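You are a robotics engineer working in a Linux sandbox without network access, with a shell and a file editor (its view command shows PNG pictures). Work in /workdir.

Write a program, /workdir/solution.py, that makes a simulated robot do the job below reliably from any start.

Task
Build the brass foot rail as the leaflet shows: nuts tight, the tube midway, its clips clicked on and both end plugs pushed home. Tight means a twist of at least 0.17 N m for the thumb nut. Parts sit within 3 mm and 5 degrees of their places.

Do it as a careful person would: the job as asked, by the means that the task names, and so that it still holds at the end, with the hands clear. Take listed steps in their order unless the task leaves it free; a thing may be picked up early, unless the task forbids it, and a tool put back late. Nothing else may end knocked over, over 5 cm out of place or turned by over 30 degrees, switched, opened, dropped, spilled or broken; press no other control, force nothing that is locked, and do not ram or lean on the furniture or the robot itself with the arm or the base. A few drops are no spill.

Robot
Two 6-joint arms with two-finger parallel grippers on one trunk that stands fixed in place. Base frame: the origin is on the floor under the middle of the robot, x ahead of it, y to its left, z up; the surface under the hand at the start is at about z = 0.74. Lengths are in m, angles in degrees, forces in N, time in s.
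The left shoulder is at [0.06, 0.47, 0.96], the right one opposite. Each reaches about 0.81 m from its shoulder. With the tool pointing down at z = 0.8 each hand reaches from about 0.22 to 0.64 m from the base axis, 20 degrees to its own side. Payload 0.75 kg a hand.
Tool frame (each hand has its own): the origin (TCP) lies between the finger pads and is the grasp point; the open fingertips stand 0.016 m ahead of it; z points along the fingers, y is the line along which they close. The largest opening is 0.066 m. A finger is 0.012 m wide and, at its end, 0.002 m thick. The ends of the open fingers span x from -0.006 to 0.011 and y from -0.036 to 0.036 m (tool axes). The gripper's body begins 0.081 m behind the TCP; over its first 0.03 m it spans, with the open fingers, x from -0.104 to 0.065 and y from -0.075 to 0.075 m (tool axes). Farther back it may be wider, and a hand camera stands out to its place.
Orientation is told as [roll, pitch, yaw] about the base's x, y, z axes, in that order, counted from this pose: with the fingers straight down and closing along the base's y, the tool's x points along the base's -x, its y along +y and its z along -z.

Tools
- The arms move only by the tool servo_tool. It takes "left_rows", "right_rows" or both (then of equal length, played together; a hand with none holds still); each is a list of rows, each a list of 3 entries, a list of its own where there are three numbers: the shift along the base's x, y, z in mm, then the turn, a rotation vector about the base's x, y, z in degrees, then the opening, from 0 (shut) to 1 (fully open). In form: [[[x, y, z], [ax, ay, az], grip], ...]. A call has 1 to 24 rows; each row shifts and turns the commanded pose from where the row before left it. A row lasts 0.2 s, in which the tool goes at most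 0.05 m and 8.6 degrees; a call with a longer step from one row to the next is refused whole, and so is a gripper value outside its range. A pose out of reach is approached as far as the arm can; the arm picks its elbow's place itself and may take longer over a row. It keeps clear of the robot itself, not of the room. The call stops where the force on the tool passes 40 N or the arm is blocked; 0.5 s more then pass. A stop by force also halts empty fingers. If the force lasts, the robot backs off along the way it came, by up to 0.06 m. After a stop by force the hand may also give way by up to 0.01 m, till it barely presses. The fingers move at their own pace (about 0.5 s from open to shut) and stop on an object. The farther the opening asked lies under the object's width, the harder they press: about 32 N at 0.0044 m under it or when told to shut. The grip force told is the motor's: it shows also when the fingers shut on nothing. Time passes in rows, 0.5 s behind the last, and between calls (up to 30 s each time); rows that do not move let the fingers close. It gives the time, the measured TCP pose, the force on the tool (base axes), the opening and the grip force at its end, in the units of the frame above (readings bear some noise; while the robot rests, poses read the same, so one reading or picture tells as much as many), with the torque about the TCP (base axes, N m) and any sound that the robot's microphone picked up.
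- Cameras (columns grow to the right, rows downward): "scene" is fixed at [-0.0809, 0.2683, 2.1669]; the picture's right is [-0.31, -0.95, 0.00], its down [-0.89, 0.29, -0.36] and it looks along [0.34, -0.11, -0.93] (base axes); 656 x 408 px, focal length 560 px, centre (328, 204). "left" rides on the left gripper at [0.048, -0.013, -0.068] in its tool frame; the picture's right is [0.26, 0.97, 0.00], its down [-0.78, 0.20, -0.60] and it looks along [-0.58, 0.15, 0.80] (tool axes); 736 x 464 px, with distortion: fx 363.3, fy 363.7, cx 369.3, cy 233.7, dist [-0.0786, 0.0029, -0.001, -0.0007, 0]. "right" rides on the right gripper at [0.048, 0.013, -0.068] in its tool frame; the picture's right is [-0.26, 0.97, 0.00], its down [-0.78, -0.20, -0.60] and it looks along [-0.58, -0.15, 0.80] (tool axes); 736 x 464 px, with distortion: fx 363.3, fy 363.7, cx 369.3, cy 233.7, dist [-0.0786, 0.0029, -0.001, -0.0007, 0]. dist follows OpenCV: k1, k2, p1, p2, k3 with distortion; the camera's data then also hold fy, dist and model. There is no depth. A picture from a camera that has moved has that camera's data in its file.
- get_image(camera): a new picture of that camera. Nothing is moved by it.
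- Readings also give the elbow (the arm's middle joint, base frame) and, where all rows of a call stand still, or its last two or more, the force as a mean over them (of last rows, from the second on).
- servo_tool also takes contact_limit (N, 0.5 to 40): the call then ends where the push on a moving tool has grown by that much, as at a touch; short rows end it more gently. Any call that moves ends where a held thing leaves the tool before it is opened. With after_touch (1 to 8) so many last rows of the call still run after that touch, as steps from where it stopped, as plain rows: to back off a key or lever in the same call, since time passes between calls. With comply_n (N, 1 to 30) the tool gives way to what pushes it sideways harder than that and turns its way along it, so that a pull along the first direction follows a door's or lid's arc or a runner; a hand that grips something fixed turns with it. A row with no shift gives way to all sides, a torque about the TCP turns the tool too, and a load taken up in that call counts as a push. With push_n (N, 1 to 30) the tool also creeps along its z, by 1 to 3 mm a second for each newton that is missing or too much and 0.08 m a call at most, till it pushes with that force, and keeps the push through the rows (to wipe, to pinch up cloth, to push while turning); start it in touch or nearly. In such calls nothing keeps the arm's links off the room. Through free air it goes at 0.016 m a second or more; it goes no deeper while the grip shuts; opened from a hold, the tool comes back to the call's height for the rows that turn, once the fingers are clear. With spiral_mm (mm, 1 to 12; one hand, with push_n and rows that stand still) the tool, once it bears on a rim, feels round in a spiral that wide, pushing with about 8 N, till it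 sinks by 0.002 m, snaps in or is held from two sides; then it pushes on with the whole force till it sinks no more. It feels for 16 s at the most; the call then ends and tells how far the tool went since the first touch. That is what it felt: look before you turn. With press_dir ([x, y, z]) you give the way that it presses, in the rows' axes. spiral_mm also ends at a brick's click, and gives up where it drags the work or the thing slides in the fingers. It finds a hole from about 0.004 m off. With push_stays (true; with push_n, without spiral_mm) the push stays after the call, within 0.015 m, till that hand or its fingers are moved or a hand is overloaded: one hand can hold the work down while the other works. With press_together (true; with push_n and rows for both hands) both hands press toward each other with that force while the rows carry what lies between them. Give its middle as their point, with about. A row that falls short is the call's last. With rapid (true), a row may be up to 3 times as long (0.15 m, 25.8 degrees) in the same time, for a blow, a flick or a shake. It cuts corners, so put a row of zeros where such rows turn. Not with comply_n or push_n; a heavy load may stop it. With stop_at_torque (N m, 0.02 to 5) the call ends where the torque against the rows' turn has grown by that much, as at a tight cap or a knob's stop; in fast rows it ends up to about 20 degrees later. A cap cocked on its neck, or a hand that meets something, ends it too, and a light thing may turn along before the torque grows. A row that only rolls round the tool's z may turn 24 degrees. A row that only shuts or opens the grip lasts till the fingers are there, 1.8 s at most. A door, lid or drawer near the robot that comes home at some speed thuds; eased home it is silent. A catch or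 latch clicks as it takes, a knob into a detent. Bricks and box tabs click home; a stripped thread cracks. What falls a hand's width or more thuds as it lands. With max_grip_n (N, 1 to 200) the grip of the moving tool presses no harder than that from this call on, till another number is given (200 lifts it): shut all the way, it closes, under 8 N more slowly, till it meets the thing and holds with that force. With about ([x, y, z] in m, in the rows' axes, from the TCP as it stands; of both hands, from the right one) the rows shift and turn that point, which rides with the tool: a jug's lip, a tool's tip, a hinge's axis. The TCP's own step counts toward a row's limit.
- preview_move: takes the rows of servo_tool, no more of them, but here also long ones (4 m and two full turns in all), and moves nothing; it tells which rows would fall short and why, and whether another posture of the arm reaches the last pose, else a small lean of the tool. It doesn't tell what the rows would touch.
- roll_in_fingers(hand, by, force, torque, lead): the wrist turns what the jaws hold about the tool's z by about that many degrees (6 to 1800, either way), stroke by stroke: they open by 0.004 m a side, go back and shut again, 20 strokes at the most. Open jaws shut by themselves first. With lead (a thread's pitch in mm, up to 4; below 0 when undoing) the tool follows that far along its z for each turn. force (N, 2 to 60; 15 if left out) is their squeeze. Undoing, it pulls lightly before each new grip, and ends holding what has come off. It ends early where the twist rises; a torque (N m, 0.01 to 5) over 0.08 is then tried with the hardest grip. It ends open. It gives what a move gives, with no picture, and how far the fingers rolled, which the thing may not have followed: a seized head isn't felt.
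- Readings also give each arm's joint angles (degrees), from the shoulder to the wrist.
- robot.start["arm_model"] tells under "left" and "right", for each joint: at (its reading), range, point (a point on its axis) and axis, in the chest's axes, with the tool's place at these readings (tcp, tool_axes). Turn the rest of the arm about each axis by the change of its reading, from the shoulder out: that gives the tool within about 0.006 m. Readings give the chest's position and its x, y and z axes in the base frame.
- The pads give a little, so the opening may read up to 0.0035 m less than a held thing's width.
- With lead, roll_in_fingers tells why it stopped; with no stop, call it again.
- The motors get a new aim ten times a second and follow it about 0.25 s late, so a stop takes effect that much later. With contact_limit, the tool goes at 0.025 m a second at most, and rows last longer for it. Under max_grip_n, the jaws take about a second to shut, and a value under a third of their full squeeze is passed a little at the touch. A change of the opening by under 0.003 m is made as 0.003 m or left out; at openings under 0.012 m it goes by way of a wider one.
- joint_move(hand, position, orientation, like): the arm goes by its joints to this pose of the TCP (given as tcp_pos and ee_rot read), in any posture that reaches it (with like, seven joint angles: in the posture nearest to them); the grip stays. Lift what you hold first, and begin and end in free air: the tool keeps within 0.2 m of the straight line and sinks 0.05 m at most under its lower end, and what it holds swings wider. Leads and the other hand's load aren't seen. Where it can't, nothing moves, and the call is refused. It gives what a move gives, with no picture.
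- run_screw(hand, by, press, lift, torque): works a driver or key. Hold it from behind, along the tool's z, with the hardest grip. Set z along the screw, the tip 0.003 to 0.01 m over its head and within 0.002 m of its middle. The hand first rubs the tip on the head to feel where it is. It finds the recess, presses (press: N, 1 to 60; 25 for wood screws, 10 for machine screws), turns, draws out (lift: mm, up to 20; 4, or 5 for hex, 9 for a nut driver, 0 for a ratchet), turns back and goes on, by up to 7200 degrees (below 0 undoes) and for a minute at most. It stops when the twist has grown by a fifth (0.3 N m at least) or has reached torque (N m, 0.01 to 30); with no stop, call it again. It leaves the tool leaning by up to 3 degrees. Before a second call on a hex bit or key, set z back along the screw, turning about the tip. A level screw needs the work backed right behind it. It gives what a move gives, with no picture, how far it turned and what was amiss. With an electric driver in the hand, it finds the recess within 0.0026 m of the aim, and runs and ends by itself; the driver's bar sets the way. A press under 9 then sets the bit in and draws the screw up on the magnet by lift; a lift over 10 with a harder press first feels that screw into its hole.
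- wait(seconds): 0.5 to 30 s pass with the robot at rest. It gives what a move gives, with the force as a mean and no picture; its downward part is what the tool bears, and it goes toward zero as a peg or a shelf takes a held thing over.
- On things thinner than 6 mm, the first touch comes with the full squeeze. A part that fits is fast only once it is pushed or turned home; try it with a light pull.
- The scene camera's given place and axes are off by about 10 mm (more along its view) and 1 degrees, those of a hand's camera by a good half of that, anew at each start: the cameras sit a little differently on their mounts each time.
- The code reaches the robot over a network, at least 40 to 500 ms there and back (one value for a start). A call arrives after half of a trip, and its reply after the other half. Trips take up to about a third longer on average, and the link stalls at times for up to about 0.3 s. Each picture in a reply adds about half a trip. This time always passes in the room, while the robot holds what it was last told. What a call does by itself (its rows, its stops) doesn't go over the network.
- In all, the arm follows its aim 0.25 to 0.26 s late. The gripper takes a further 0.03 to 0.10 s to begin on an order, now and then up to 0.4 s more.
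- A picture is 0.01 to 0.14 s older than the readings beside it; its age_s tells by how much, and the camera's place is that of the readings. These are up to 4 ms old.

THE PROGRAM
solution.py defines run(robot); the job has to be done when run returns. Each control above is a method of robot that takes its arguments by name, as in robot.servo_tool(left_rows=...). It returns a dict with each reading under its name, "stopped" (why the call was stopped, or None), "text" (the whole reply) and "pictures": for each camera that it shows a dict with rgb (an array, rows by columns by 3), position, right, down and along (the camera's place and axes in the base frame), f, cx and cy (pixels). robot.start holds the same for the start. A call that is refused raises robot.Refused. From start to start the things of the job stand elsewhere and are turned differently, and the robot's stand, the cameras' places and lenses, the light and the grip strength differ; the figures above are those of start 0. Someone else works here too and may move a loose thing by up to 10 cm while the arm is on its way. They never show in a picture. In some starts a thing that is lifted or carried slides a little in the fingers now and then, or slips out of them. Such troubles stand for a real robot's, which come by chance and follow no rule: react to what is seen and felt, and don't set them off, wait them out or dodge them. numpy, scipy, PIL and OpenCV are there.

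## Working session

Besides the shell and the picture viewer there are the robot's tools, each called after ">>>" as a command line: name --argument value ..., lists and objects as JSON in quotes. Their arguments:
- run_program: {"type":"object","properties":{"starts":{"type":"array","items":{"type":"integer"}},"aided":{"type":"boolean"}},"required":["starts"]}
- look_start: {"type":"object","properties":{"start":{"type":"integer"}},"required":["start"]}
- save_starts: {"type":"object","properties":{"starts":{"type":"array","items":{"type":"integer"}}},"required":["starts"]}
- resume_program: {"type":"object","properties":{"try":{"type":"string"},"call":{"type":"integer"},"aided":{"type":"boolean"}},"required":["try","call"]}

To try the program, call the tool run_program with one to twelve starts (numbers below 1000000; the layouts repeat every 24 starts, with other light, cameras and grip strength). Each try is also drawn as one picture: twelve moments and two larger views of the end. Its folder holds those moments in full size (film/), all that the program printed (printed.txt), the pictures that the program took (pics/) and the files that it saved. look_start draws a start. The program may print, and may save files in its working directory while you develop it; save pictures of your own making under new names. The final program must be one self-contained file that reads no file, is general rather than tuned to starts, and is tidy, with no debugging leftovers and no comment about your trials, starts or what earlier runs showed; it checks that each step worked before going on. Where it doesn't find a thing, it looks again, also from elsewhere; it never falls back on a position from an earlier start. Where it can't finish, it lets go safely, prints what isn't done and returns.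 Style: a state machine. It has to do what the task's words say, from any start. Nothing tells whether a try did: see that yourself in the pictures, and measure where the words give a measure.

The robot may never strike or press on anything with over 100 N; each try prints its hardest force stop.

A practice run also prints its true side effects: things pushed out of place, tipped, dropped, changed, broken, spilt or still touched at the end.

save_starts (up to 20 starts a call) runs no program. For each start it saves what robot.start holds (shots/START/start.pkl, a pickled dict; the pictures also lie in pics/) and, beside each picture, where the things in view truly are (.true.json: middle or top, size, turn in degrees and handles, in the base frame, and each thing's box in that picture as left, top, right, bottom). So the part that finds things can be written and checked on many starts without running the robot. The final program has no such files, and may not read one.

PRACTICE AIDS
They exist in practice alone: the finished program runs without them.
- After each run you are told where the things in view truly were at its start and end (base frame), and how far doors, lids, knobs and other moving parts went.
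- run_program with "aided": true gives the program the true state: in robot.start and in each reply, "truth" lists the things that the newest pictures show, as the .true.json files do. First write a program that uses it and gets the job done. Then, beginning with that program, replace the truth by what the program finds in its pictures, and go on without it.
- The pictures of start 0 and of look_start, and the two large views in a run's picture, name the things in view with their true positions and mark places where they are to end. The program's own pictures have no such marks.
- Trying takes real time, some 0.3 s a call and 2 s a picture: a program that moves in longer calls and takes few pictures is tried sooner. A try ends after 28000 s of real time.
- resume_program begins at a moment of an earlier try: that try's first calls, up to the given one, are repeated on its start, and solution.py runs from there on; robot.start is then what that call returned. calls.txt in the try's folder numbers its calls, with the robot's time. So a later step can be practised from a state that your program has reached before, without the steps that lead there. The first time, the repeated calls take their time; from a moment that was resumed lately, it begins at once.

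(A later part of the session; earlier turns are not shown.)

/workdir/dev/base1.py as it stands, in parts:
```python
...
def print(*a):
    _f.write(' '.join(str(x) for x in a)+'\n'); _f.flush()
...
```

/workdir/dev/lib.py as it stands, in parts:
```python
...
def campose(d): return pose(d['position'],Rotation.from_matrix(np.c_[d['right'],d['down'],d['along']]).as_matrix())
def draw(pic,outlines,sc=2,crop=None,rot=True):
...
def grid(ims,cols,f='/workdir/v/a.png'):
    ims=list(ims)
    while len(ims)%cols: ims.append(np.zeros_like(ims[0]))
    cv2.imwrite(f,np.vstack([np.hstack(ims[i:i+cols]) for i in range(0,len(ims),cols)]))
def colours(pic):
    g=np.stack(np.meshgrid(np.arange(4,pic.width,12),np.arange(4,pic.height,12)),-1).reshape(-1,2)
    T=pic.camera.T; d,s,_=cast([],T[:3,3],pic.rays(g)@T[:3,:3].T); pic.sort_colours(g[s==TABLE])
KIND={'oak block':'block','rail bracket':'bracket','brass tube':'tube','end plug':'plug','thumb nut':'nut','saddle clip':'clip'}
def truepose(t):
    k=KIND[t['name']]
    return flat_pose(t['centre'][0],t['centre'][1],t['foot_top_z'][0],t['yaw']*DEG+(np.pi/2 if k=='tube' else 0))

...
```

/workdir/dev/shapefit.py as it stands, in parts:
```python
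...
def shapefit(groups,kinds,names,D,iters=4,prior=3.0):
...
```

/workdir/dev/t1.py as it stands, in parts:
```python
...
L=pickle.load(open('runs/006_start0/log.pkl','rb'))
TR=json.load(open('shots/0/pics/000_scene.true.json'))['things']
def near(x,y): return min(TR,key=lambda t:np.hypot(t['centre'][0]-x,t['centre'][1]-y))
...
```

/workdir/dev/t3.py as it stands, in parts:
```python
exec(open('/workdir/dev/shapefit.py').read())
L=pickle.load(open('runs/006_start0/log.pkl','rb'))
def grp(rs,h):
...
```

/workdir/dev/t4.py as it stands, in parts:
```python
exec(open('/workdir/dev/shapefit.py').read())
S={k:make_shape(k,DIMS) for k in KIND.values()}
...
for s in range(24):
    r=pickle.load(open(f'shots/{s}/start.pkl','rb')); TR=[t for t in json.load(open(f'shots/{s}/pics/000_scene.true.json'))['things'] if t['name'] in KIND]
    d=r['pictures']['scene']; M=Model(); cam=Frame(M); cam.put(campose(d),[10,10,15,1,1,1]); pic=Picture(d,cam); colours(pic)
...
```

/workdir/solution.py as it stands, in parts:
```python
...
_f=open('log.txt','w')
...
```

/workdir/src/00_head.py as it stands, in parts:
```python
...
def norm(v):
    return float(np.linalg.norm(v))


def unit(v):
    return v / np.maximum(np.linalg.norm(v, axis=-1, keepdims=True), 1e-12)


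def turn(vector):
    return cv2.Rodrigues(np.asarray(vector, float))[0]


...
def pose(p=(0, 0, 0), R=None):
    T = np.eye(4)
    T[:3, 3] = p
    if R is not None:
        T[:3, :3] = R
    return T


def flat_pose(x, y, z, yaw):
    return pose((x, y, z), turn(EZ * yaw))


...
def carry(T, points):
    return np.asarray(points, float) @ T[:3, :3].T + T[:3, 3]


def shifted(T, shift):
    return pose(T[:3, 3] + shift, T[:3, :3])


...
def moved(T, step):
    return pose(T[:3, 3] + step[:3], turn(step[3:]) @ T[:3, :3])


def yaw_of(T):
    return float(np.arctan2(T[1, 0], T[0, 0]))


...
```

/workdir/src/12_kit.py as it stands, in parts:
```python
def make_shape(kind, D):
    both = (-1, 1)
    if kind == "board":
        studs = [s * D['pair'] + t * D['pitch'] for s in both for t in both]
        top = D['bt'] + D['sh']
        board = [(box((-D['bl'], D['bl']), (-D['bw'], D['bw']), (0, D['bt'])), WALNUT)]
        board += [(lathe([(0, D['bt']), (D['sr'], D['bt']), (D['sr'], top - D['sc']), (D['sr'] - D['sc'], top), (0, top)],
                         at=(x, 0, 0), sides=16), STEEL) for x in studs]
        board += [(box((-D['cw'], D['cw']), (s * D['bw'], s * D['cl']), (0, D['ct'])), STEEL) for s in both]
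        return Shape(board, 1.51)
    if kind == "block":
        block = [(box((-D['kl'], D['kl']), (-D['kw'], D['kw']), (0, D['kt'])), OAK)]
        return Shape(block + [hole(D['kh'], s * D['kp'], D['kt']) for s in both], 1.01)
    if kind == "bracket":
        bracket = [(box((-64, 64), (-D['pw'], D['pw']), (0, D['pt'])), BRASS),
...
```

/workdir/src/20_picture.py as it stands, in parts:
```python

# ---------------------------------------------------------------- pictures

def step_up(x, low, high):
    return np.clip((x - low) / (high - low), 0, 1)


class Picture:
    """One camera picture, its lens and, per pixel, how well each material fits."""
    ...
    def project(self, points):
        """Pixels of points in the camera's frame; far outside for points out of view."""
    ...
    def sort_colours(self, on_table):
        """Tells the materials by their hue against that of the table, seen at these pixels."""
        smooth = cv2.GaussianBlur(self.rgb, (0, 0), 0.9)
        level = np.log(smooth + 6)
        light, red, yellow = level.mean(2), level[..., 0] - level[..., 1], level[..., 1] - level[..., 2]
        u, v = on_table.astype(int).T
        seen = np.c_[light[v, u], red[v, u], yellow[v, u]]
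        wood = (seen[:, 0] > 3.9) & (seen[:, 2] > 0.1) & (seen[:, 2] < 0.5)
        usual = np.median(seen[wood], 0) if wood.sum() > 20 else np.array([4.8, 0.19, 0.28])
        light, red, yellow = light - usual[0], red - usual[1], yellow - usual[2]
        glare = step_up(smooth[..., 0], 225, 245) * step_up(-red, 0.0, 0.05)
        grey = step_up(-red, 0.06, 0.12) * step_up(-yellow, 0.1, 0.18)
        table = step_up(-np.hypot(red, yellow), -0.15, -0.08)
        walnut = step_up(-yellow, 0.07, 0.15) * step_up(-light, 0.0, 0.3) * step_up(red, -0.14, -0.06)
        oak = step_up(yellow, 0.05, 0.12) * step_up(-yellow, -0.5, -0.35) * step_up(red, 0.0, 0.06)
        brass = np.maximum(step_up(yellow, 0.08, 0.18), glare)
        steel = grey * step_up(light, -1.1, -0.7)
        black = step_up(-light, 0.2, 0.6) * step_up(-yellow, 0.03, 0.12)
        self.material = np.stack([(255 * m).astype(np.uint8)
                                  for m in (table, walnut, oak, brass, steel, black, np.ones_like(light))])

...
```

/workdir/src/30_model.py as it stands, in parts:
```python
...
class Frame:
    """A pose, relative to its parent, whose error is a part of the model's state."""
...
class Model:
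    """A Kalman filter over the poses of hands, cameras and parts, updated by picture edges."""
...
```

```bash
cd /workdir; python3 - <<'E'
s=open('src/20_picture.py').read()
a=s.index("        wood = ("); b=s.index("        self.material = np.stack")
s=s[:a]+'''        wood = (seen[:, 0] > 4.0) & (seen[:, 2] > 0.09) & (seen[:, 2] < 0.45)
        usual = np.array([4.7, 0.15, 0.24])
        if wood.sum() > 20:
            usual = np.median(seen[wood], 0)
            usual = np.median(seen[wood & (np.abs(seen[:, 2] - usual[2]) <= 0.07)].tolist() + [usual], 0)
        light, red, yellow = light - usual[0], red - usual[1], yellow - usual[2]
        glare = step_up(smooth[..., 0], 225, 245) * step_up(-red, 0.0, 0.05)
        table = step_up(-np.hypot(red, yellow), -0.13, -0.07)
        walnut = step_up(-yellow, 0.06, 0.13) * step_up(-light, -0.1, 0.2) * step_up(red, -0.1, -0.04)
        oak = step_up(yellow + red, 0.08, 0.16) * step_up(-yellow, -0.5, -0.35) * step_up(red, 0.0, 0.05)
        brass = np.maximum(step_up(yellow, 0.07, 0.16), glare)
        steel = step_up(-red, 0.03, 0.07) * step_up(-yellow, 0.09, 0.16) * step_up(light, -1.1, -0.7)
        black = step_up(-light, 0.2, 0.6) * step_up(-yellow, 0.03, 0.12)
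        self.tint = (yellow - red).astype(np.float16)
'''+s[b:]
open('src/20_picture.py','w').write(s)
E
cat > src/35_find.py <<'E'

# ---------------------------------------------------------------- finding parts

def silhouette(picture, shape, T, scale=1.0, corner=None, size=None):
    """The mask of a shape at pose T, scaled, and the picture's pixel at the mask's corner."""
    local = carry(inv(picture.camera.T) @ T, shape.triangles.reshape(-1, 3))
    pixels = picture.project(local).clip(-2000, 3000)
    if corner is None:
        corner = pixels.min(0) - 5 / scale
        size = np.ceil((pixels.max(0) - corner) * scale + 6).astype(int)
    mask = np.zeros(size[::-1], np.uint8)
    corners = np.round((pixels - corner) * scale * 16).astype(np.int32).reshape(-1, 3, 2)
    for triangle in corners[(local[:, 2].reshape(-1, 3) > 0.004).all(1)]:
        cv2.fillConvexPoly(mask, triangle, 1, cv2.LINE_8, 4)
    return mask, corner


def cover(picture, shape, T, grow=0):
    mask = silhouette(picture, shape, T, 1.0, np.zeros(2), (picture.width, picture.height))[0]
    return cv2.dilate(mask, np.ones((2 * grow + 1, 2 * grow + 1), np.uint8)) > 0


def on_plane(picture, pixels, z):
    T = picture.camera.T
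    rays = picture.rays(pixels) @ T[:3, :3].T
    return T[:3, 3] + rays * ((z - T[2, 3]) / np.minimum(rays[:, 2], -1e-3))[:, None]


def match_shape(picture, shape, rest, yaws, pixel, reach, evidence, seen):
    """The pose near a pixel at which the shape, lying as at rest, covers the evidence best."""
    middle = carry(rest, shape.middle)
    spot = on_plane(picture, [pixel], middle[2])[0]
    distance = norm(spot - picture.camera.p)
    span = 2 * shape.radius * picture.focal[0] / distance
    if not 4 < span < 1200:
        return 0.0, rest
    scale = min(1.0, max(48, 24 * shape.radius / np.sort(shape.high - shape.low)[1]) / span)
    half = int((0.8 * span + reach) * scale) + 12
    corner = np.asarray(pixel) - half / scale
    warp = np.array([[scale, 0, -corner[0] * scale], [0, scale, -corner[1] * scale]])
    blur = max(1, int(1 / scale))
    evidence, seen = (cv2.warpAffine(cv2.blur(m, (blur, blur)), warp, (2 * half, 2 * half))
                      for m in (evidence * seen, seen))
    best = 0.0, rest
    for yaw in yaws:
        T = flat_pose(spot[0], spot[1], 0, yaw) @ shifted(rest, (-middle[0], -middle[1], 0))
        inner, origin = silhouette(picture, shape, T, scale)
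        if max(inner.shape) >= 2 * half:
            continue
        border = (cv2.dilate(inner, np.ones((7, 7), np.uint8)) - inner).astype(np.float32)
        inner = cv2.blur(inner.astype(np.float32), (3, 3)) * inner
        inner = np.clip(2 * inner - 1, 0, 1)
        hit, known, spill = (cv2.matchTemplate(a, b, cv2.TM_CCORR)
                             for a, b in ((evidence, inner), (seen, inner), (evidence, border)))
        score = hit / (0.75 * known + 0.25 * inner.sum() + spill * (0.6 * inner.sum() / border.sum() + 0.3))
        _, top, _, at = cv2.minMaxLoc(score)
        if top > best[0]:
            place = on_plane(picture, [pixel + corner + np.array(at) / scale - origin], middle[2])[0]
            best = top, shifted(T, place - spot)
    return best


def blobs(mask, least):
    """Middle pixel, half extent, area and label of each patch of a mask, and the label picture."""
    count, labels, stats, middles = cv2.connectedComponentsWithStats(mask.astype(np.uint8))
    return [(middles[i], stats[i, 2:4].max() / 2, stats[i, 4], i)
            for i in range(1, count) if stats[i, 4] >= least], labels

E
cat > dev/t5.py <<'E'
exec(open('/workdir/dev/shapefit.py').read())
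S={k:make_shape(k,DIMS) for k in list(KIND.values())+['board']}
out={};ims=[]
for s in range(24):
    r=pickle.load(open(f'shots/{s}/start.pkl','rb')); TA=json.load(open(f'shots/{s}/pics/000_scene.true.json'))['things']; TR=[t for t in TA if t['name'] in KIND]
    d=r['pictures']['scene']; M=Model(); cam=Frame(M); cam.put(campose(d),[10,10,15,1,1,1]); pic=Picture(d,cam); colours(pic)
    B=[]
    for t in TR:
        b=Frame(M,shape=S[KIND[t['name']]]); b.put(truepose(t),[.3,.3,0,0,0,.3]); b.kind=KIND[t['name']]; B.append(b)
    B.sort(key=lambda b:-b.shape.radius)
    f=M.fit([(pic,b) for b in B],B)
    ev=pic.material[WALNUT]/np.float32(255); seen=1-((pic.material[BLACK]>128)&(ev<.5)).astype(np.float32)
    px=pic.project(carry(inv(cam.T),[[.5,0,.75]]))[0]; t0=time.time()
    sc,T=match_shape(pic,S['board'],pose((0,0,.74)),np.arange(70,111,4)*DEG,px,60,ev,seen)
    px=pic.project(carry(inv(cam.T),[carry(T,S['board'].middle)]))[0]
    sc,T=match_shape(pic,S['board'],pose((0,0,.74)),yaw_of(T)+np.arange(-3,4)*DEG,px,5,ev,seen)
    b=Frame(M,shape=S['board']); b.put(T,[5,10,0,0,0,2]); f=M.fit([(pic,b)],B+[b])
    tube=[t for t in TR if t['name']=='brass tube'][0]
    out[s]=b.T; print(s,round(sc,2),np.round(f,2),np.round(b.p[:2]*1e3),round(yaw_of(b.T)/DEG,1),'tube',tube['centre'][:2],[(t['centre'][:2],t['yaw']) for t in TA if t['name']=='leaflet'],round(time.time()-t0,2))
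pickle.dump(out,open('dev/boards.pkl','wb'))
E
python3 dev/t5.py
```

```text
0 0.83 [0.27] [1079.  -11.] 79.5 tube [0.33, 0.07] [] 0.16
1 0.83 [0.55] [ 511. -126.] 90.0 tube [0.33, -0.13] [] 0.07
2 0.82 [0.53] [511.  71.] 90.2 tube [0.33, 0.07] [([0.779, 0.119], -97.0)] 0.12
3 0.84 [0.5] [510.  64.] 90.1 tube [0.33, 0.07] [] 0.06
4 0.81 [0.12] [1101. -264.] 72.2 tube [0.38, 0.02] [] 0.06
5 0.81 [0.41] [510.  73.] 90.1 tube [0.33, 0.07] [] 0.06
6 0.84 [0.47] [561.  25.] 90.0 tube [0.38, 0.02] [] 0.12
7 0.78 [0.39] [561. -81.] 90.0 tube [0.38, -0.08] [] 0.06
8 0.78 [0.5] [510.  65.] 89.9 tube [0.33, 0.07] [] 0.07
9 0.81 [0.41] [460.  19.] 89.9 tube [0.28, 0.02] [([0.689, 0.015], -94.0)] 0.06
10 0.81 [0.54] [611. -33.] 90.0 tube [0.43, -0.03] [] 0.06
11 0.8 [0.44] [511. 124.] 90.1 tube [0.33, 0.12] [([0.755, 0.162], -89.0)] 0.17
12 0.75 [0.49] [ 510. -135.] 89.9 tube [0.33, -0.13] [([0.743, -0.05], -90.0)] 0.06
13 0.82 [0.22] [1121.  -16.] 89.8 tube [0.38, 0.07] [([0.772, 0.154], -96.0)] 0.05
14 0.78 [0.53] [511.  67.] 90.0 tube [0.33, 0.07] [] 0.06
15 0.79 [0.5] [561.  75.] 89.9 tube [0.38, 0.07] [] 0.06
16 0.76 [0.43] [511.  76.] 89.9 tube [0.33, 0.07] [([0.748, 0.122], -88.0)] 0.06
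17 0.76 [0.42] [510.  62.] 90.0 tube [0.33, 0.07] [] 0.06
18 0.8 [0.59] [ 510. -125.] 90.0 tube [0.33, -0.13] [] 0.06
19 0.83 [0.54] [610. -34.] 89.9 tube [0.43, -0.03] [] 0.07
20 0.67 [0.29] [1057.  260.] 91.4 tube [0.33, 0.07] [([0.728, 0.183], -88.0)] 0.05
21 0.83 [0.37] [510.  73.] 90.1 tube [0.33, 0.07] [([0.76, 0.118], -95.0)] 0.07
22 0.85 [0.56] [511.  69.] 90.3 tube [0.33, 0.07] [([0.787, 0.093], -86.0)] 0.08
23 0.67 [0.08] [1238.  280.] 113.5 tube [0.33, 0.07] [([0.749, 0.056], -85.0)] 0.05
```

```bash
cd /workdir
cat > dev/t6.py <<'E'
exec(open('/workdir/dev/shapefit.py').read())
L=pickle.load(open('runs/006_start0/log.pkl','rb'))
TR=json.load(open('shots/0/pics/000_scene.true.json'))['things']
def near(x,y): return min(TR,key=lambda t:np.hypot(t['centre'][0]-x,t['centre'][1]-y))
D=dict(DIMS); FS={k:make_shape(k,D) for k in ('finger+','finger-')}
OFF={'left':([-1,0,-4],[2.8,1.3,-4.2]),'right':([2,0,7],[.5,3.2,-3])}
def grp(i,items):
    def g(S):
        c,tag,r=L[i]; d=r['pictures'][c]; M=Model(); cam=Frame(M); cam.put(moved(campose(d),np.r_[np.array(OFF[c][0])*MM,np.array(OFF[c][1])*DEG]),[6,6,6,1,1,1])
        pic=Picture(d,cam); colours(pic); B=[]
        for it in items:
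            if it=='board': b=Frame(M,shape=S['board']); b.put(flat_pose(.51,.072,.74,np.pi/2),[0,2,0,0,0,0])
            else:
                t=near(*it); b=Frame(M,shape=S[KIND[t['name']]]); b.put(truepose(t),[.3,.3,0,0,0,.3])
            B.append(b)
        return M,[(pic,b) for b in B],B
    return g
import io,contextlib
def run(G,kinds,names,n=5):
    f=io.StringIO()
    with contextlib.redirect_stdout(f): out=shapefit(G,kinds,names,D,iters=n)
    print('\n'.join(f.getvalue().split('\n')[-3:-1])); return out
A=(.361,.494);A2=(.481,.334)
o=run([grp(0,[A]),grp(1,[A,A2]),grp(18,[A,A2]),grp(26,[A2])],['block'],['kw','kt','kh','kp'])
C=(.549,.537);C2=(.638,.413)
o1=run([grp(2,[C]),grp(3,[C,C2]),grp(4,[C])],['clip'],['cri','cro','caw','cz','tw','ti','th'],6)
Bk=(.354,-.321)
o2=run([grp(9,[Bk]),grp(10,[Bk]),grp(11,[Bk])],['bracket'],['pw','pt','fr','nr','fh','ah','ro','ri','aw','gi','go','gl','gt','ph','pp'],6)
P=(.545,-.39);P2=(.494,-.229)
o3=run([grp(12,[P]),grp(13,[P]),grp(10,[P]),grp(15,[P2])],['plug'],['dz','gr','gc','gz'],6)
N=(.434,.203)
o4=run([grp(i,['board']+e) for i,e in ((5,[N]),(6,[A2]),(7,[A2]),(8,[]),(14,[(.33,.07)]),(15,[(.33,.07)]),(16,[]),(18,[A,A2,N,(.33,.07)]),(26,[A2,N]))],['board','block','nut','tube'],['pair','pitch','bt','sh','bl','bw','sr','cw','cl','ct','uh','tri'],7)
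grid([draw(v[0][0],M.outlines,sc=1) for M,v in o4[:8:1] if 1][1:7],3)
E
time python3 dev/t6.py
```

```text
4 found 0.644 {'kw': 24.9, 'kt': 18.13, 'kh': 3.67, 'kp': 50.13}
sd {'kw': 0.04, 'kt': 0.14, 'kh': 0.07, 'kp': 0.1}
5 found 0.645 {'cri': 19.71, 'cro': 24.6, 'caw': 11.82, 'cz': 9.61, 'tw': 7.26, 'ti': 23.41, 'th': 17.33}
sd {'cri': 0.08, 'cro': 0.07, 'caw': 0.04, 'cz': 0.16, 'tw': 0.06, 'ti': 0.09, 'th': 0.18}
5 found 0.71 {'pw': 19.89, 'pt': 4.66, 'fr': 16.01, 'nr': 10.6, 'fh': 8.5, 'ah': 51.97, 'ro': 24.37, 'ri': 19.36, 'aw': 11.8, 'gi': 8.23, 'go': 27.71, 'gl': 41.43, 'gt': 51.91, 'ph': 3.6, 'pp': 50.06}
sd {'pw': 0.05, 'pt': 0.13, 'fr': 0.06, 'nr': 0.14, 'fh': 0.34, 'ah': 0.16, 'ro': 0.07, 'ri': 0.07, 'aw': 0.04, 'gi': 0.07, 'go': 0.09, 'gl': 0.23, 'gt': 0.19, 'ph': 0.08, 'pp': 0.12}
5 found 0.714 {'dz': 35.16, 'gr': 15.56, 'gc': 1.45, 'gz': 26.66}
sd {'dz': 0.58, 'gr': 0.12, 'gc': 0.24, 'gz': 0.36}
6 found 0.58 {'pair': 133.92, 'pitch': 49.82, 'bt': 19.85, 'sh': 35.6, 'bl': 228.63, 'bw': 54.44, 'sr': 2.87, 'cw': 12.08, 'cl': 76.63, 'ct': 0.99, 'uh': 3.21, 'tri': 16.54}
sd {'pair': 0.21, 'pitch': 0.07, 'bt': 0.1, 'sh': 0.15, 'bl': 0.26, 'bw': 0.07, 'sr': 0.03, 'cw': 0.12, 'cl': 0.16, 'ct': 0.27, 'uh': 0.09, 'tri': 0.12}
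real	1m16.820s
user	1m26.858s
sys	0m0.682s
```

View /workdir/v/a.png

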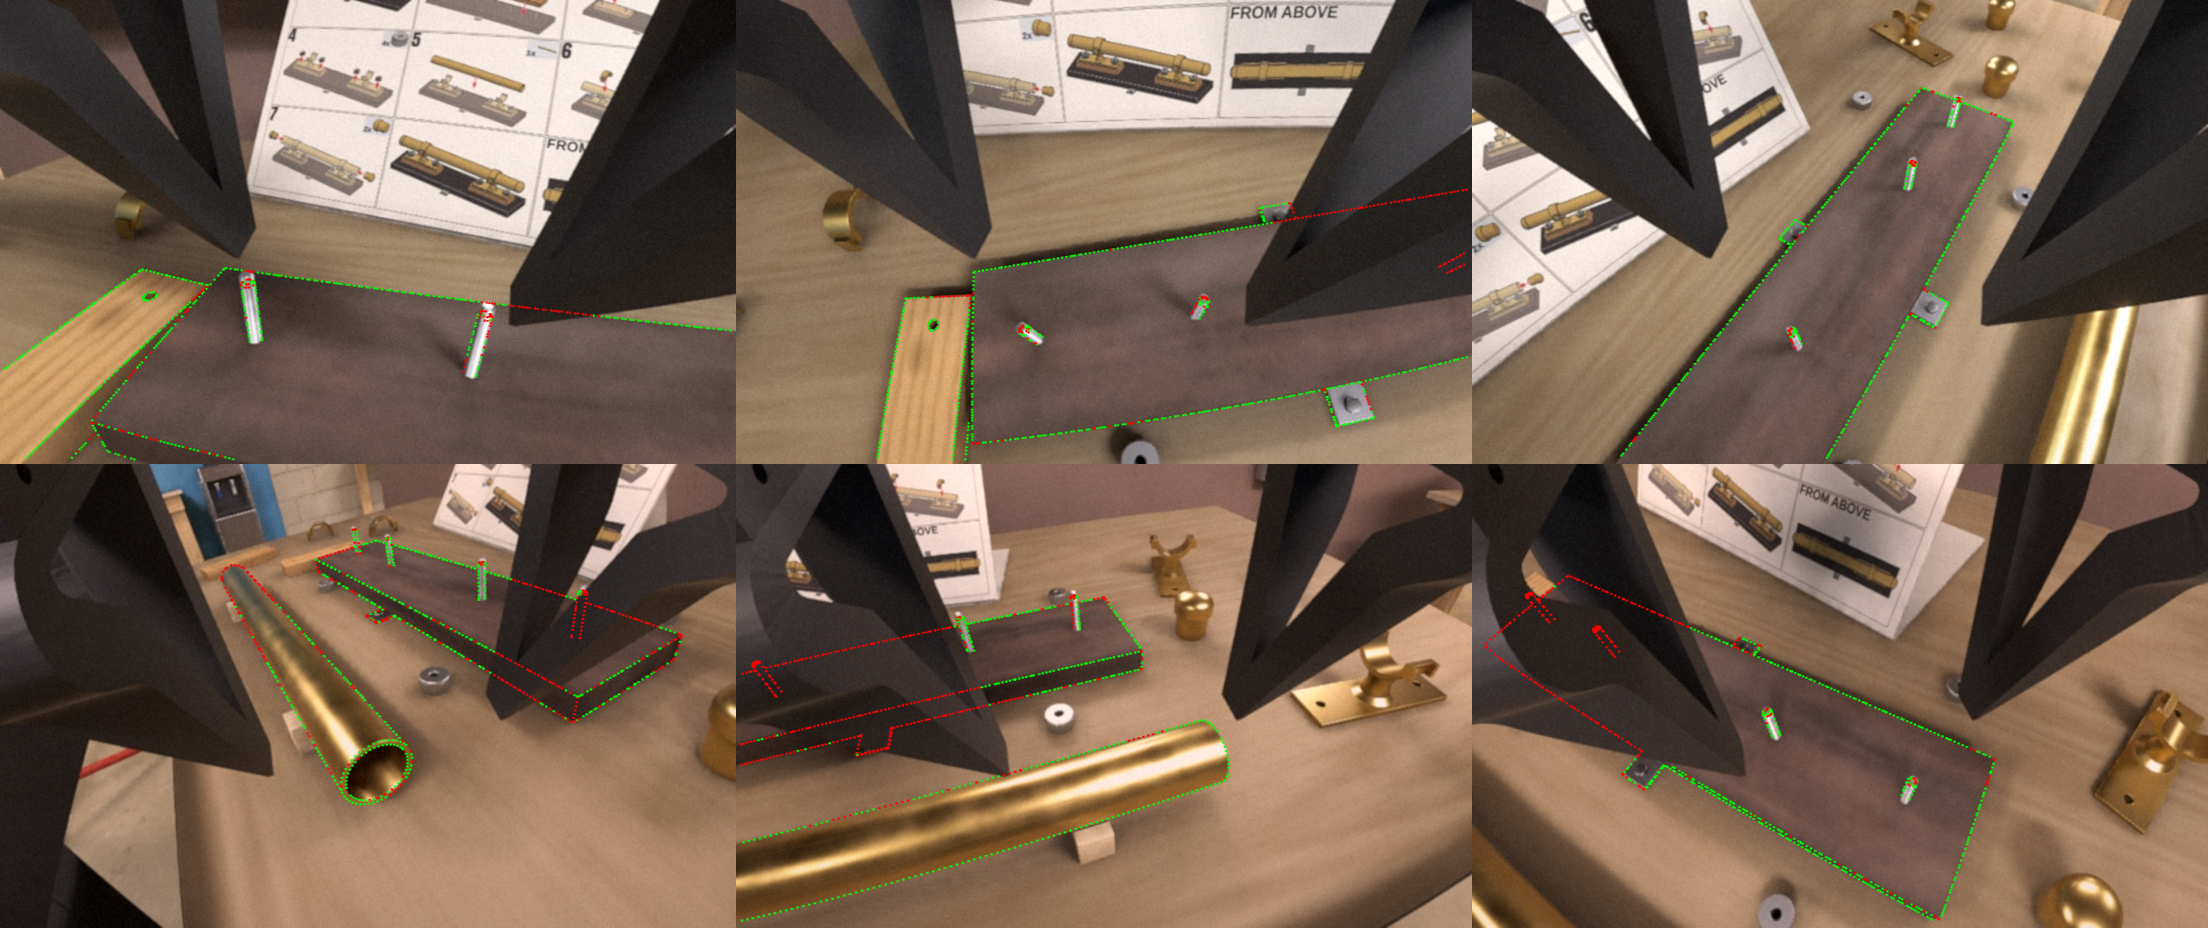

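```bash
cd /workdir; python3 - <<'E'
s=open('src/12_kit.py').read()
a=s.index("DIMS =")
s=s[:a]+'''DIMS = dict(pair=135, pitch=50, bt=20, sh=40, bl=230, bw=55, sr=2.9, sc=1, sc2=2, cw=12, cl=77, ct=1.5,
            kl=70, kw=24.9, kt=18.1, kh=3.7, kp=50, pw=19.9, pt=4.7, fr=16, nr=10.6, fh=8.5, ah=52, ro=24.4, ri=19.4, aw=11.8, gi=8.2, go=27.7, gl=41.5, gt=51.9, ph=3.6, pp=50,
            cri=19.7, cro=24.6, caw=11.8, cz=9.7, tw=7.3, ti=23.4, to=28, th=17.4,
            hr=19, dz=35.2, ht=45, gr=15.6, gc=1.45, gc2=3, gz=26.7, ur=10.8, ut=12, uh=3.2, tri=16.5,
            fz=14, fa0=-2.5, fb0=7.5, ft0=1.16, fa1=-13.5, fb1=14.3, fc1=14.9, ft1=15.7, fy0=-0.27, fy1=2.7, fy2=3.4)
'''
s=s.replace("(D['sr'], top - D['sc'])","(D['sr'], top - D['sc2'])")
open('src/12_kit.py','w').write(s)
s=open('dev/t6.py').read()
a=s.index("o=run(");b=s.index("N=(.434")
s=s[:a]+s[b:]
s=s.replace("['pair','pitch','bt','sh','bl','bw','sr','cw','cl','ct','uh','tri'],7","['pair','pitch','bt','sh','bl','bw','sr','sc','sc2'],4")
s=s[:s.index("grid(")]+'''
def z(i,x,y,w=40,h=56):
    im=cv2.rotate(L[i][2]['pictures'][L[i][0]]['rgb'][:,:,::-1],cv2.ROTATE_180); return cv2.resize(im[max(y-h,0):y+h,x-w:x+w],(320,448),interpolation=cv2.INTER_CUBIC)
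grid([z(6,250,308),z(6,480,340),z(12,347,322,55,77),z(4,430,345)],4)
'''
open('dev/t6b.py','w').write(s)
E
python3 dev/t6b.py
```

```text
3 found 0.588 {'pair': 134.64, 'pitch': 49.93, 'bt': 19.8, 'sh': 39.53, 'bl': 229.37, 'bw': 54.62, 'sr': 2.82, 'sc': 0.6, 'sc2': 1.27}
sd {'pair': 0.17, 'pitch': 0.06, 'bt': 0.1, 'sh': 0.14, 'bl': 0.21, 'bw': 0.06, 'sr': 0.03, 'sc': 0.09, 'sc2': 0.41}
```

View /workdir/v/a.png

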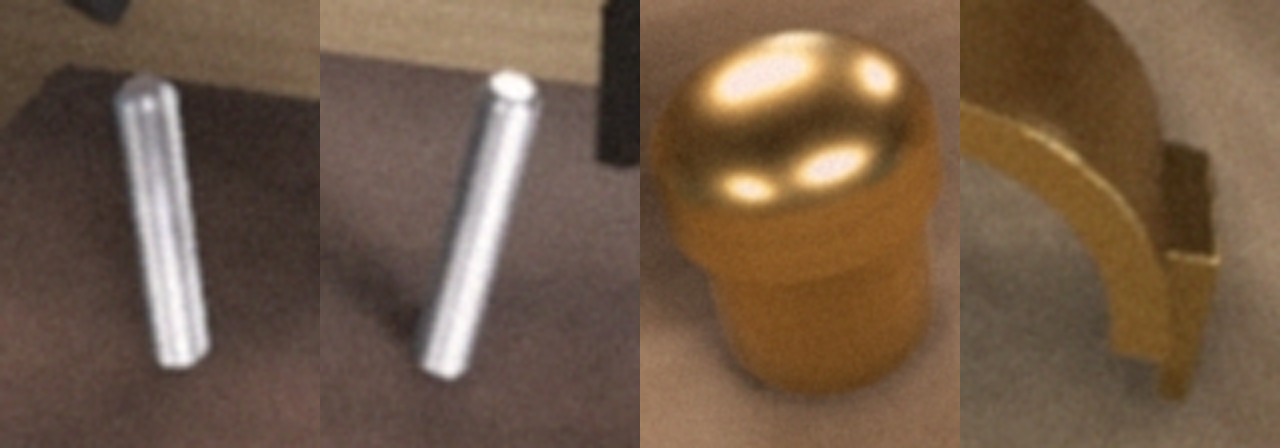

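```bash
cd /workdir; sed -i "s/pair=135, pitch=50, bt=20, sh=40, bl=230, bw=55, sr=2.9, sc=1, sc2=2/pair=135, pitch=50, bt=19.9, sh=39.8, bl=229.8, bw=54.8, sr=2.85, sc=0.7, sc2=1.3/" src/12_kit.py
cat > src/40_kin.py <<'E'

# ---------------------------------------------------------------- the arms' geometry

class Linkage:
    """Waist, shoulder, elbow, forearm roll, wrist pitch, tool roll; all zero points the arm up."""

    LOW = np.array([-170, -85, 0, -170, -100, -168]) * DEG
    HIGH = np.array([170, 78, 160, 170, 122, 168]) * DEG

    def __init__(self, description, chest):
        points = np.array(description["point"]) + chest
        self.shoulder = points[1]
        self.upper, self.fore = norm(points[3] - points[1]), norm(points[5] - points[3])
        self.hand = norm(np.array(description["tcp"]) + chest - points[5])

    def chain(self, q):
        """The tool's pose, and each joint's axis and a point on it."""
        R, p, axes, points = np.eye(3), self.shoulder, [], []
        for angle, axis, length in zip(q, (EZ, EY, EY, EZ, EY, EZ), (0, self.upper, self.fore, 0, self.hand, 0)):
            axes.append(R @ axis)
            points.append(p)
            R = R @ turn(axis * angle)
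            p = p + R[:, 2] * length
        return pose(p, R), np.array(axes), np.array(points)

    def forward(self, q):
        return self.chain(q)[0]

    def jacobian(self, q):
        T, axes, points = self.chain(q)
        return np.c_[np.cross(axes, T[:3, 3] - points), axes].T

    def stretch(self, T):
        """How far the wrist is from the shoulder."""
        return norm(T[:3, 3] - T[:3, 2] * self.hand - self.shoulder)

    def inverse(self, T, like=None):
        wrist = T[:3, 3] - T[:3, 2] * self.hand - self.shoulder
        a, b = self.upper, self.fore
        elbow = np.arccos(np.clip((wrist @ wrist - a * a - b * b) / (2 * a * b), -1, 1))
        shoulder = np.arctan2(np.hypot(*wrist[:2]), wrist[2]) - np.arctan2(b * np.sin(elbow), a + b * np.cos(elbow))
        waist = np.arctan2(wrist[1], wrist[0])
        R = (turn(EZ * waist) @ turn(EY * (shoulder + elbow))).T @ T[:3, :3]
        q = np.array([waist, shoulder, elbow, np.arctan2(R[1, 2], R[0, 2]),
                      np.arccos(np.clip(R[2, 2], -1, 1)), np.arctan2(R[2, 1], -R[2, 0])])
        if like is None:
            return q
        flipped = q * [1, 1, 1, 1, -1, 1] + [0, 0, 0, np.pi, 0, np.pi]
        options = [like + (o - like + np.pi) % (2 * np.pi) - np.pi for o in (q, flipped)]
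        return min(options, key=lambda o: norm(o - like))

    def weight_moments(self, q):
        """For each joint, the moment arm of the hand's weight and of the forearm's."""
        T, axes, points = self.chain(q)
        hand = np.cross(axes, T[:3, 3] - 0.11 * T[:3, 2] - points)[:, 2]
        fore = np.cross(axes, (points[2] + points[3]) / 2 - points)[:, 2] * (np.arange(6) < 3)
        return -hand, -fore

E
cat > dev/rec.py <<'E'


# ---- dev recorder
import pickle as _pk, time as _time, traceback as _tb
_logf = open('log.txt', 'w')
def log(*a):
    with np.printoptions(suppress=True, linewidth=220, precision=2):
        _logf.write(' '.join(str(x) for x in a) + '\n'); _logf.flush()
print = log
class Rec:
    def __init__(s, robot):
        s._r = robot; s.start = robot.start; s.Refused = robot.Refused; s._f = open('rec.pkl', 'wb'); s.n = 0; s.truth = None
        s._put('start', {}, robot.start)
    def _put(s, n, a, r):
        r = dict(r); s.truth = r.get('truth', s.truth)
        if 'pictures' in r: r['pictures'] = {c: {k: v for k, v in p.items() if k != 'rgb'} for c, p in r['pictures'].items()}
        _pk.dump((n, a, r), s._f); s._f.flush()
    def __getattr__(s, n):
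        def f(**a):
            s.n += 1
            try: r = getattr(s._r, n)(**a)
            except s.Refused as e:
                log('REFUSED', n, e); s._put(n, a, {'refused': str(e)}); raise
            s._put(n, a, r); return r
        return f
    def note(s, **a): _pk.dump(('note', a, {}), s._f)
_run = run
def run(robot):
    try: _run(Rec(robot))
    except Exception:
        log(_tb.format_exc()); raise
E
cat > dev/build.py <<'E'
import sys,glob
parts=[open(f).read() for f in sorted(glob.glob('/workdir/src/*.py'))]
if sys.argv[1:]!=['final']:
    parts+=[open(f).read() for f in sys.argv[1:]]+[open('/workdir/dev/rec.py').read()]
open('/workdir/solution.py','w').write(''.join(parts))
E
cat >> dev/lib.py <<'E'
def loadrec(d):
    out=[]; f=open(d+'/rec.pkl','rb')
    while True:
        try: out.append(pickle.load(f))
        except (EOFError,pickle.UnpicklingError): return out
def withrgb(d,n,c,p):
    import os
    return {**p,'rgb':cv2.imread(f'{d}/pics/{n:03d}_{c}.png')[:,:,::-1]}
E
cat > dev/e_cal.py <<'E'
def toolpose(r,h): return pose(r[h+'_tcp_pos'],Rotation.from_euler('xyz',r[h+'_ee_rot'],degrees=True).as_matrix()@TOOL_DOWN)
def run(robot):
    rng=np.random.default_rng(1); last=dict(robot.start)
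    tube=[t for t in last['truth'] if t['name']=='brass tube'][0]['centre']; B=np.array([tube[0]+.18,tube[1],.76])
    K={h:Linkage(last['arm_model'][h],np.array([0,0,.96])) for h in HANDS}; C={h:toolpose(last,h) for h in HANDS}; G={h:1. for h in HANDS}
    def rows(h,Ts,tag='',**kw):
        R=[]
        for T in Ts:
            d=gap(C[h],T); n=int(max(1,np.ceil(norm(d[:3])/.04),np.ceil(norm(d[3:])/DEG/8)))
            R+=[[list(d[:3]*1e3/n),list(d[3:]/DEG/n),G[h]]]*n; C[h]=T
        for i in range(0,len(R),24):
            r=robot.servo_tool(**{h+'_rows':R[i:i+24]},**kw); last.update(r)
            if r['stopped']: log('STOP',tag,r['stopped']); break
        robot.note(h=h,cmd=C[h],tag=tag); return r
    def jm(h,T):
        last.update(robot.joint_move(hand=h,position=list(T[:3,3]),orientation=list(Rotation.from_matrix(T[:3,:3]@TOOL_DOWN).as_euler('xyz',degrees=True)))); C[h]=T
    def img(h): robot.get_image(camera=h)
    park={h:pose((.12,s*.68,1.08),turn(EZ*s*70*DEG)@TOOL_DOWN) for h,s in zip(HANDS,(1,-1))}
    for h,s in zip(HANDS,(1,-1)): rows(h,[pose((.3,s*.5,1.08),TOOL_DOWN),park[h]])
    img('scene')
    for h,s in zip(HANDS,(1,-1)):
        mount=inv(toolpose(robot.start,h))@pose(robot.start['pictures'][h]['position'],np.c_[tuple(robot.start['pictures'][h][k] for k in('right','down','along'))])
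        jm(h,pose((.36,s*.42,.95),turn(EY*15*DEG)@TOOL_DOWN))
        for g in (1,.6,.3): G[h]=g; rows(h,[C[h]]*4,'fingers'); img(h)
        G[h]=1; n=0
        while n<22:
            R=turn(EZ*rng.uniform(-130,130)*DEG)@turn(np.r_[rng.uniform(-25,25),rng.uniform(-20,35),0]*DEG)@TOOL_DOWN
            ray=unit(mount[:3,:3]@[0,-.2,1]); T=pose(B+[0,s*rng.uniform(.02,.17),0]-R@(mount[:3,3]+ray*rng.uniform(.2,.3)),R)
            q=K[h].inverse(T)
            if K[h].stretch(T)>.59 or T[2,3]<.86 or T[0,3]>B[0]+.03 or (q<K[h].LOW+.2).any() or (q>K[h].HIGH-.1).any() or abs(q[3])>1.3 or abs(q[5])>2.2 or q[4]<.4 or abs(yaw_of(T@pose(R=TOOL_DOWN))-yaw_of(C[h]@pose(R=TOOL_DOWN)))>2: continue
            n+=1; rows(h,[T,T],'big'); img(h)
            if n%7==0:
                for j,dq in ((0,2),(0,-2),(1,-3),(1,3),(2,3),(2,-3),(3,3),(3,-3),(4,3),(4,-3),(5,3),(5,-3)):
                    q=q.copy(); q[j]+=dq*DEG; rows(h,[K[h].forward(q)],'small'); img(h)
            if n%3==0:
                q=K[h].inverse(C[h]); amp=np.array([.5,1.2,.9,.7,.7,.9])*DEG*[1,-1,1,1,1,1]
                rows(h,[K[h].forward(q+amp*a) for a in (1,1,-.8,-.8,.6,.6,-.4,-.4,.2,.2,0)],'dither')
                rows(h,[C[h]],'still'); last.update(robot.wait(seconds=3)); robot.note(h=h,cmd=C[h],tag='wait')
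        rows(h,[pose((.36,s*.42,.98),TOOL_DOWN)])
        if h=='left':
            G[h]=0; T=pose(B+[0,.135,.06],TOOL_DOWN); rows(h,[shifted(T,EZ*.06),T])
            r=rows(h,[shifted(T,-EZ*.07)],'touch',contact_limit=4); log(r['text'])
            for d in (0,0,-3,-3,-3,-3,3,3,3,3,3,3,3,3,3):
                r=rows(h,[shifted(C[h],EZ*d*MM)],'press'); log(d,r['left_tcp_pos'],r['left_wrist_force'])
            r=rows(h,[C[h]]*8,'push',push_n=6); log(r['text'])
            for d in (0,3,3,3,3,3,3):
                r=rows(h,[shifted(C[h],EZ*d*MM)],'press'); log(d,r['left_tcp_pos'],r['left_wrist_force'])
            rows(h,[shifted(C[h],EZ*.15)],'press'); G[h]=1; jm(h,pose((.3,s*.5,1.08),TOOL_DOWN))
E
python3 dev/build.py dev/e_cal.py
```

```text
(no output)
```

>>> run_program --starts '[9,2,6]' --aided true

```text
start 9: the program ran to its end; ended at 349 s after 320 calls; force stops 0; side effects: none; picture: runs/007_start9/film.png
truly, at the start (base frame, m): oak block middle [0.392, 0.429, 0.749], turned 0.0 degrees; rail bracket middle [0.635, -0.364, 0.766], turned 103.0 degrees; oak block middle [0.372, 0.273, 0.749], turned -91.0 degrees; rail bracket middle [0.306, -0.294, 0.766], turned 120.0 degrees; brass tube middle [0.28, 0.02, 0.771], turned 180.0 degrees; end plug middle [0.499, -0.29, 0.762], turned -101.0 degrees; end plug middle [0.315, -0.42, 0.762], turned -88.0 degrees; thumb nut middle [0.229, 0.016, 0.746], turned -89.0 degrees; thumb nut middle [0.333, -0.052, 0.746], turned 180.0 degrees; thumb nut middle [0.386, -0.043, 0.746], turned -55.0 degrees; thumb nut middle [0.527, -0.344, 0.746], turned -105.0 degrees; saddle clip middle [0.449, 0.285, 0.757], turned -25.0 degrees; saddle clip middle [0.562, 0.336, 0.757],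 turned 148.0 degrees; leaflet middle [0.689, 0.015, 0.873], turned -94.0 degrees
truly, at the end (base frame, m): oak block middle [0.392, 0.429, 0.749], turned 0.0 degrees; rail bracket middle [0.635, -0.364, 0.766], turned 103.0 degrees; oak block middle [0.372, 0.273, 0.749], turned -91.0 degrees; rail bracket middle [0.306, -0.294, 0.766], turned 120.0 degrees; brass tube middle [0.28, 0.02, 0.771], turned 180.0 degrees; end plug middle [0.499, -0.29, 0.762], turned -101.0 degrees; end plug middle [0.315, -0.42, 0.762], turned -88.0 degrees; thumb nut middle [0.229, 0.016, 0.746], turned -89.0 degrees; thumb nut middle [0.333, -0.052, 0.746], turned 180.0 degrees; thumb nut middle [0.386, -0.043, 0.746], turned -55.0 degrees; thumb nut middle [0.527, -0.344, 0.746], turned -105.0 degrees; saddle clip middle [0.449, 0.285, 0.757], turned -25.0 degrees; saddle clip middle [0.562, 0.336, 0.757], turned 148.0 degrees

start 2: the program ran to its end; ended at 322 s after 320 calls; force stops 0; side effects: none; picture: runs/007_start2/film.png
truly, at the start (base frame, m): oak block middle [0.326, 0.455, 0.749], turned 113.0 degrees; rail bracket middle [0.449, -0.229, 0.766], turned 75.0 degrees; oak block middle [0.502, 0.378, 0.749], turned 70.0 degrees; rail bracket middle [0.328, -0.254, 0.766], turned 72.0 degrees; brass tube middle [0.33, 0.07, 0.771], turned 180.0 degrees; end plug middle [0.581, -0.042, 0.762], turned -64.0 degrees; end plug middle [0.449, -0.358, 0.762], turned -28.0 degrees; thumb nut middle [0.266, 0.194, 0.746], turned -82.0 degrees; thumb nut middle [0.275, -0.018, 0.746], turned 13.0 degrees; thumb nut middle [0.576, 0.133, 0.746], turned 53.0 degrees; thumb nut middle [0.387, 0.011, 0.746], turned 61.0 degrees; saddle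 clip middle [0.427, 0.212, 0.757], turned 56.0 degrees; saddle clip middle [0.671, 0.495, 0.757], turned -96.0 degrees; leaflet middle [0.779, 0.119, 0.873], turned -97.0 degrees
truly, at the end (base frame, m): oak block middle [0.326, 0.455, 0.749], turned 113.0 degrees; rail bracket middle [0.449, -0.229, 0.766], turned 75.0 degrees; oak block middle [0.502, 0.378, 0.749], turned 70.0 degrees; rail bracket middle [0.328, -0.254, 0.766], turned 72.0 degrees; brass tube middle [0.33, 0.07, 0.771], turned 180.0 degrees; end plug middle [0.581, -0.042, 0.762], turned -64.0 degrees; end plug middle [0.449, -0.358, 0.762], turned -28.0 degrees; thumb nut middle [0.266, 0.194, 0.746], turned -82.0 degrees; thumb nut middle [0.275, -0.018, 0.746], turned 13.0 degrees; thumb nut middle [0.576, 0.133, 0.746], turned 53.0 degrees; thumb nut middle [0.387, 0.011, 0.746], turned 61.0 degrees; saddle clip middle [0.427, 0.212, 0.757], turned 56.0 degrees; saddle clip middle [0.671, 0.495, 0.757], turned -96.0 degrees

start 6: the program ran to its end; ended at 401 s after 320 calls; force stops 0; side effects: none; picture: runs/007_start6/film.png
truly, at the start (base frame, m): oak block middle [0.41, 0.335, 0.749], turned -20.0 degrees; rail bracket middle [0.354, -0.374, 0.766], turned 58.0 degrees; oak block middle [0.448, 0.455, 0.749], turned 157.0 degrees; rail bracket middle [0.523, -0.268, 0.766], turned 13.0 degrees; brass tube middle [0.38, 0.02, 0.771], turned -180.0 degrees; end plug middle [0.641, -0.272, 0.762], turned -34.0 degrees; end plug middle [0.465, -0.414, 0.762], turned -134.0 degrees; thumb nut middle [0.457, -0.058, 0.746], turned -54.0 degrees; thumb nut middle [0.33, 0.158, 0.746], turned 42.0 degrees; thumb nut middle [0.476, -0.19, 0.746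], turned 163.0 degrees; thumb nut middle [0.627, -0.081, 0.746], turned 146.0 degrees; saddle clip middle [0.526, 0.293, 0.757], turned -169.0 degrees; saddle clip middle [0.599, 0.391, 0.757], turned -176.0 degrees
truly, at the end (base frame, m): oak block middle [0.41, 0.335, 0.749], turned -20.0 degrees; rail bracket middle [0.354, -0.374, 0.766], turned 58.0 degrees; oak block middle [0.448, 0.455, 0.749], turned 157.0 degrees; rail bracket middle [0.523, -0.268, 0.766], turned 13.0 degrees; brass tube middle [0.38, 0.02, 0.771], turned -180.0 degrees; end plug middle [0.641, -0.272, 0.762], turned -34.0 degrees; end plug middle [0.465, -0.414, 0.762], turned -134.0 degrees; thumb nut middle [0.457, -0.058, 0.746], turned -54.0 degrees; thumb nut middle [0.33, 0.158, 0.746], turned 42.0 degrees; thumb nut middle [0.476, -0.19, 0.746], turned 163.0 degrees; thumb nut middle [0.627, -0.081, 0.746], turned 146.0 degrees; saddle clip middle [0.526, 0.293, 0.757], turned -169.0 degrees; saddle clip middle [0.599, 0.391, 0.757], turned -176.0 degrees
```

```bash
cd /workdir; grep -v "^right\|^chest\|elbow" runs/007_start9/log.txt; grep -h STOP runs/007_start[26]/log.txt; ls runs/007_start9/pics | head -12 | tr '\n' ' '
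```

```text
STOP touch stopped in row 2 (left hand): the force on the tool changed by as much as was asked; the commanded pose now lies on the row's line, as far along as the tool got
clock: 173.1
left_tcp_pos: [0.4564, 0.1561, 0.777]
left_ee_rot: [0.2, 0.4, 0.0]
left_wrist_force: [-1.4, 1.3, 0.8]
left_wrist_torque: [0.0, -0.08, -0.01]
left_gripper_width: 0.0
left_grasp_force: 25.4
left_joint angles: [38.3, 44.2, 0.0, 77.4, 0.1, 58.9, 38.3]
left joints allow a turn about the tool's z of: [210.0, -130.0]
stopped in row 2 (left hand): the force on the tool changed by as much as was asked; the commanded pose now lies on the row's line, as far along as the tool got
0 [0.4564, 0.1561, 0.777] [-1.7, 0.7, 0.5]
0 [0.4564, 0.1561, 0.7771] [-1.0, 0.8, 0.5]
-3 [0.4572, 0.1555, 0.7771] [-2.6, 1.8, 2.1]
-3 [0.4573, 0.1555, 0.7771] [-3.3, 3.7, 6.1]
-3 [0.4574, 0.1555, 0.777] [-4.4, 4.4, 8.2]
-3 [0.4574, 0.1554, 0.777] [-6.9, 4.6, 12.3]
3 [0.4574, 0.1555, 0.777] [-6.1, 3.8, 10.1]
3 [0.4574, 0.1555, 0.777] [-4.7, 3.4, 5.9]
3 [0.4573, 0.1555, 0.777] [1.4, -0.8, 1.9]
3 [0.4572, 0.1555, 0.777] [2.5, -0.7, -1.7]
3 [0.4558, 0.1566, 0.777] [0.7, -0.5, -2.1]
3 [0.4554, 0.1569, 0.7771] [6.2, -5.5, -3.3]
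3 [0.454, 0.1582, 0.7772] [4.1, -1.2, -4.6]
3 [0.4533, 0.1586, 0.7788] [2.0, -1.1, -4.3]
3 [0.4534, 0.1585, 0.7821] [1.7, -2.7, -4.8]
clock: 187.8
left_tcp_pos: [0.4583, 0.1549, 0.777]
left_ee_rot: [-0.1, 0.0, 0.0]
left_wrist_force: [-7.8, 5.7, 9.7]
left_mean force: [-1.22, 0.83, 1.47]
left_wrist_torque: [0.09, 0.14, 0.02]
left_gripper_width: 0.0
left_grasp_force: 26.0
left_joint angles: [38.3, 44.2, 0.0, 77.3, 0.2, 58.5, 38.2]
left joints allow a turn about the tool's z of: [210.0, -130.0]
0 [0.4583, 0.1549, 0.777] [-7.5, 6.6, 10.6]
3 [0.4583, 0.1549, 0.777] [-3.8, 2.5, 7.2]
3 [0.4582, 0.1549, 0.777] [-1.8, 2.3, 3.3]
3 [0.4578, 0.1552, 0.777] [0.0, 0.2, -1.8]
3 [0.4562, 0.1563, 0.7771] [0.9, -0.9, -0.3]
3 [0.4552, 0.1572, 0.7772] [0.1, -0.7, -2.2]
3 [0.4539, 0.1583, 0.7772] [1.1, -0.7, -3.6]
STOP touch stopped in row 2 (left hand): the force on the tool changed by as much as was asked; the commanded pose now lies on the row's line, as far along as the tool got
STOP touch stopped in row 2 (left hand): the force on the tool changed by as much as was asked; the commanded pose now lies on the row's line, as far along as the tool got
000_left.json 000_left.png 000_right.json 000_right.png 000_scene.json 000_scene.png 004_scene.json 004_scene.png 007_left.json 007_left.png 010_left.json 010_left.png 
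```

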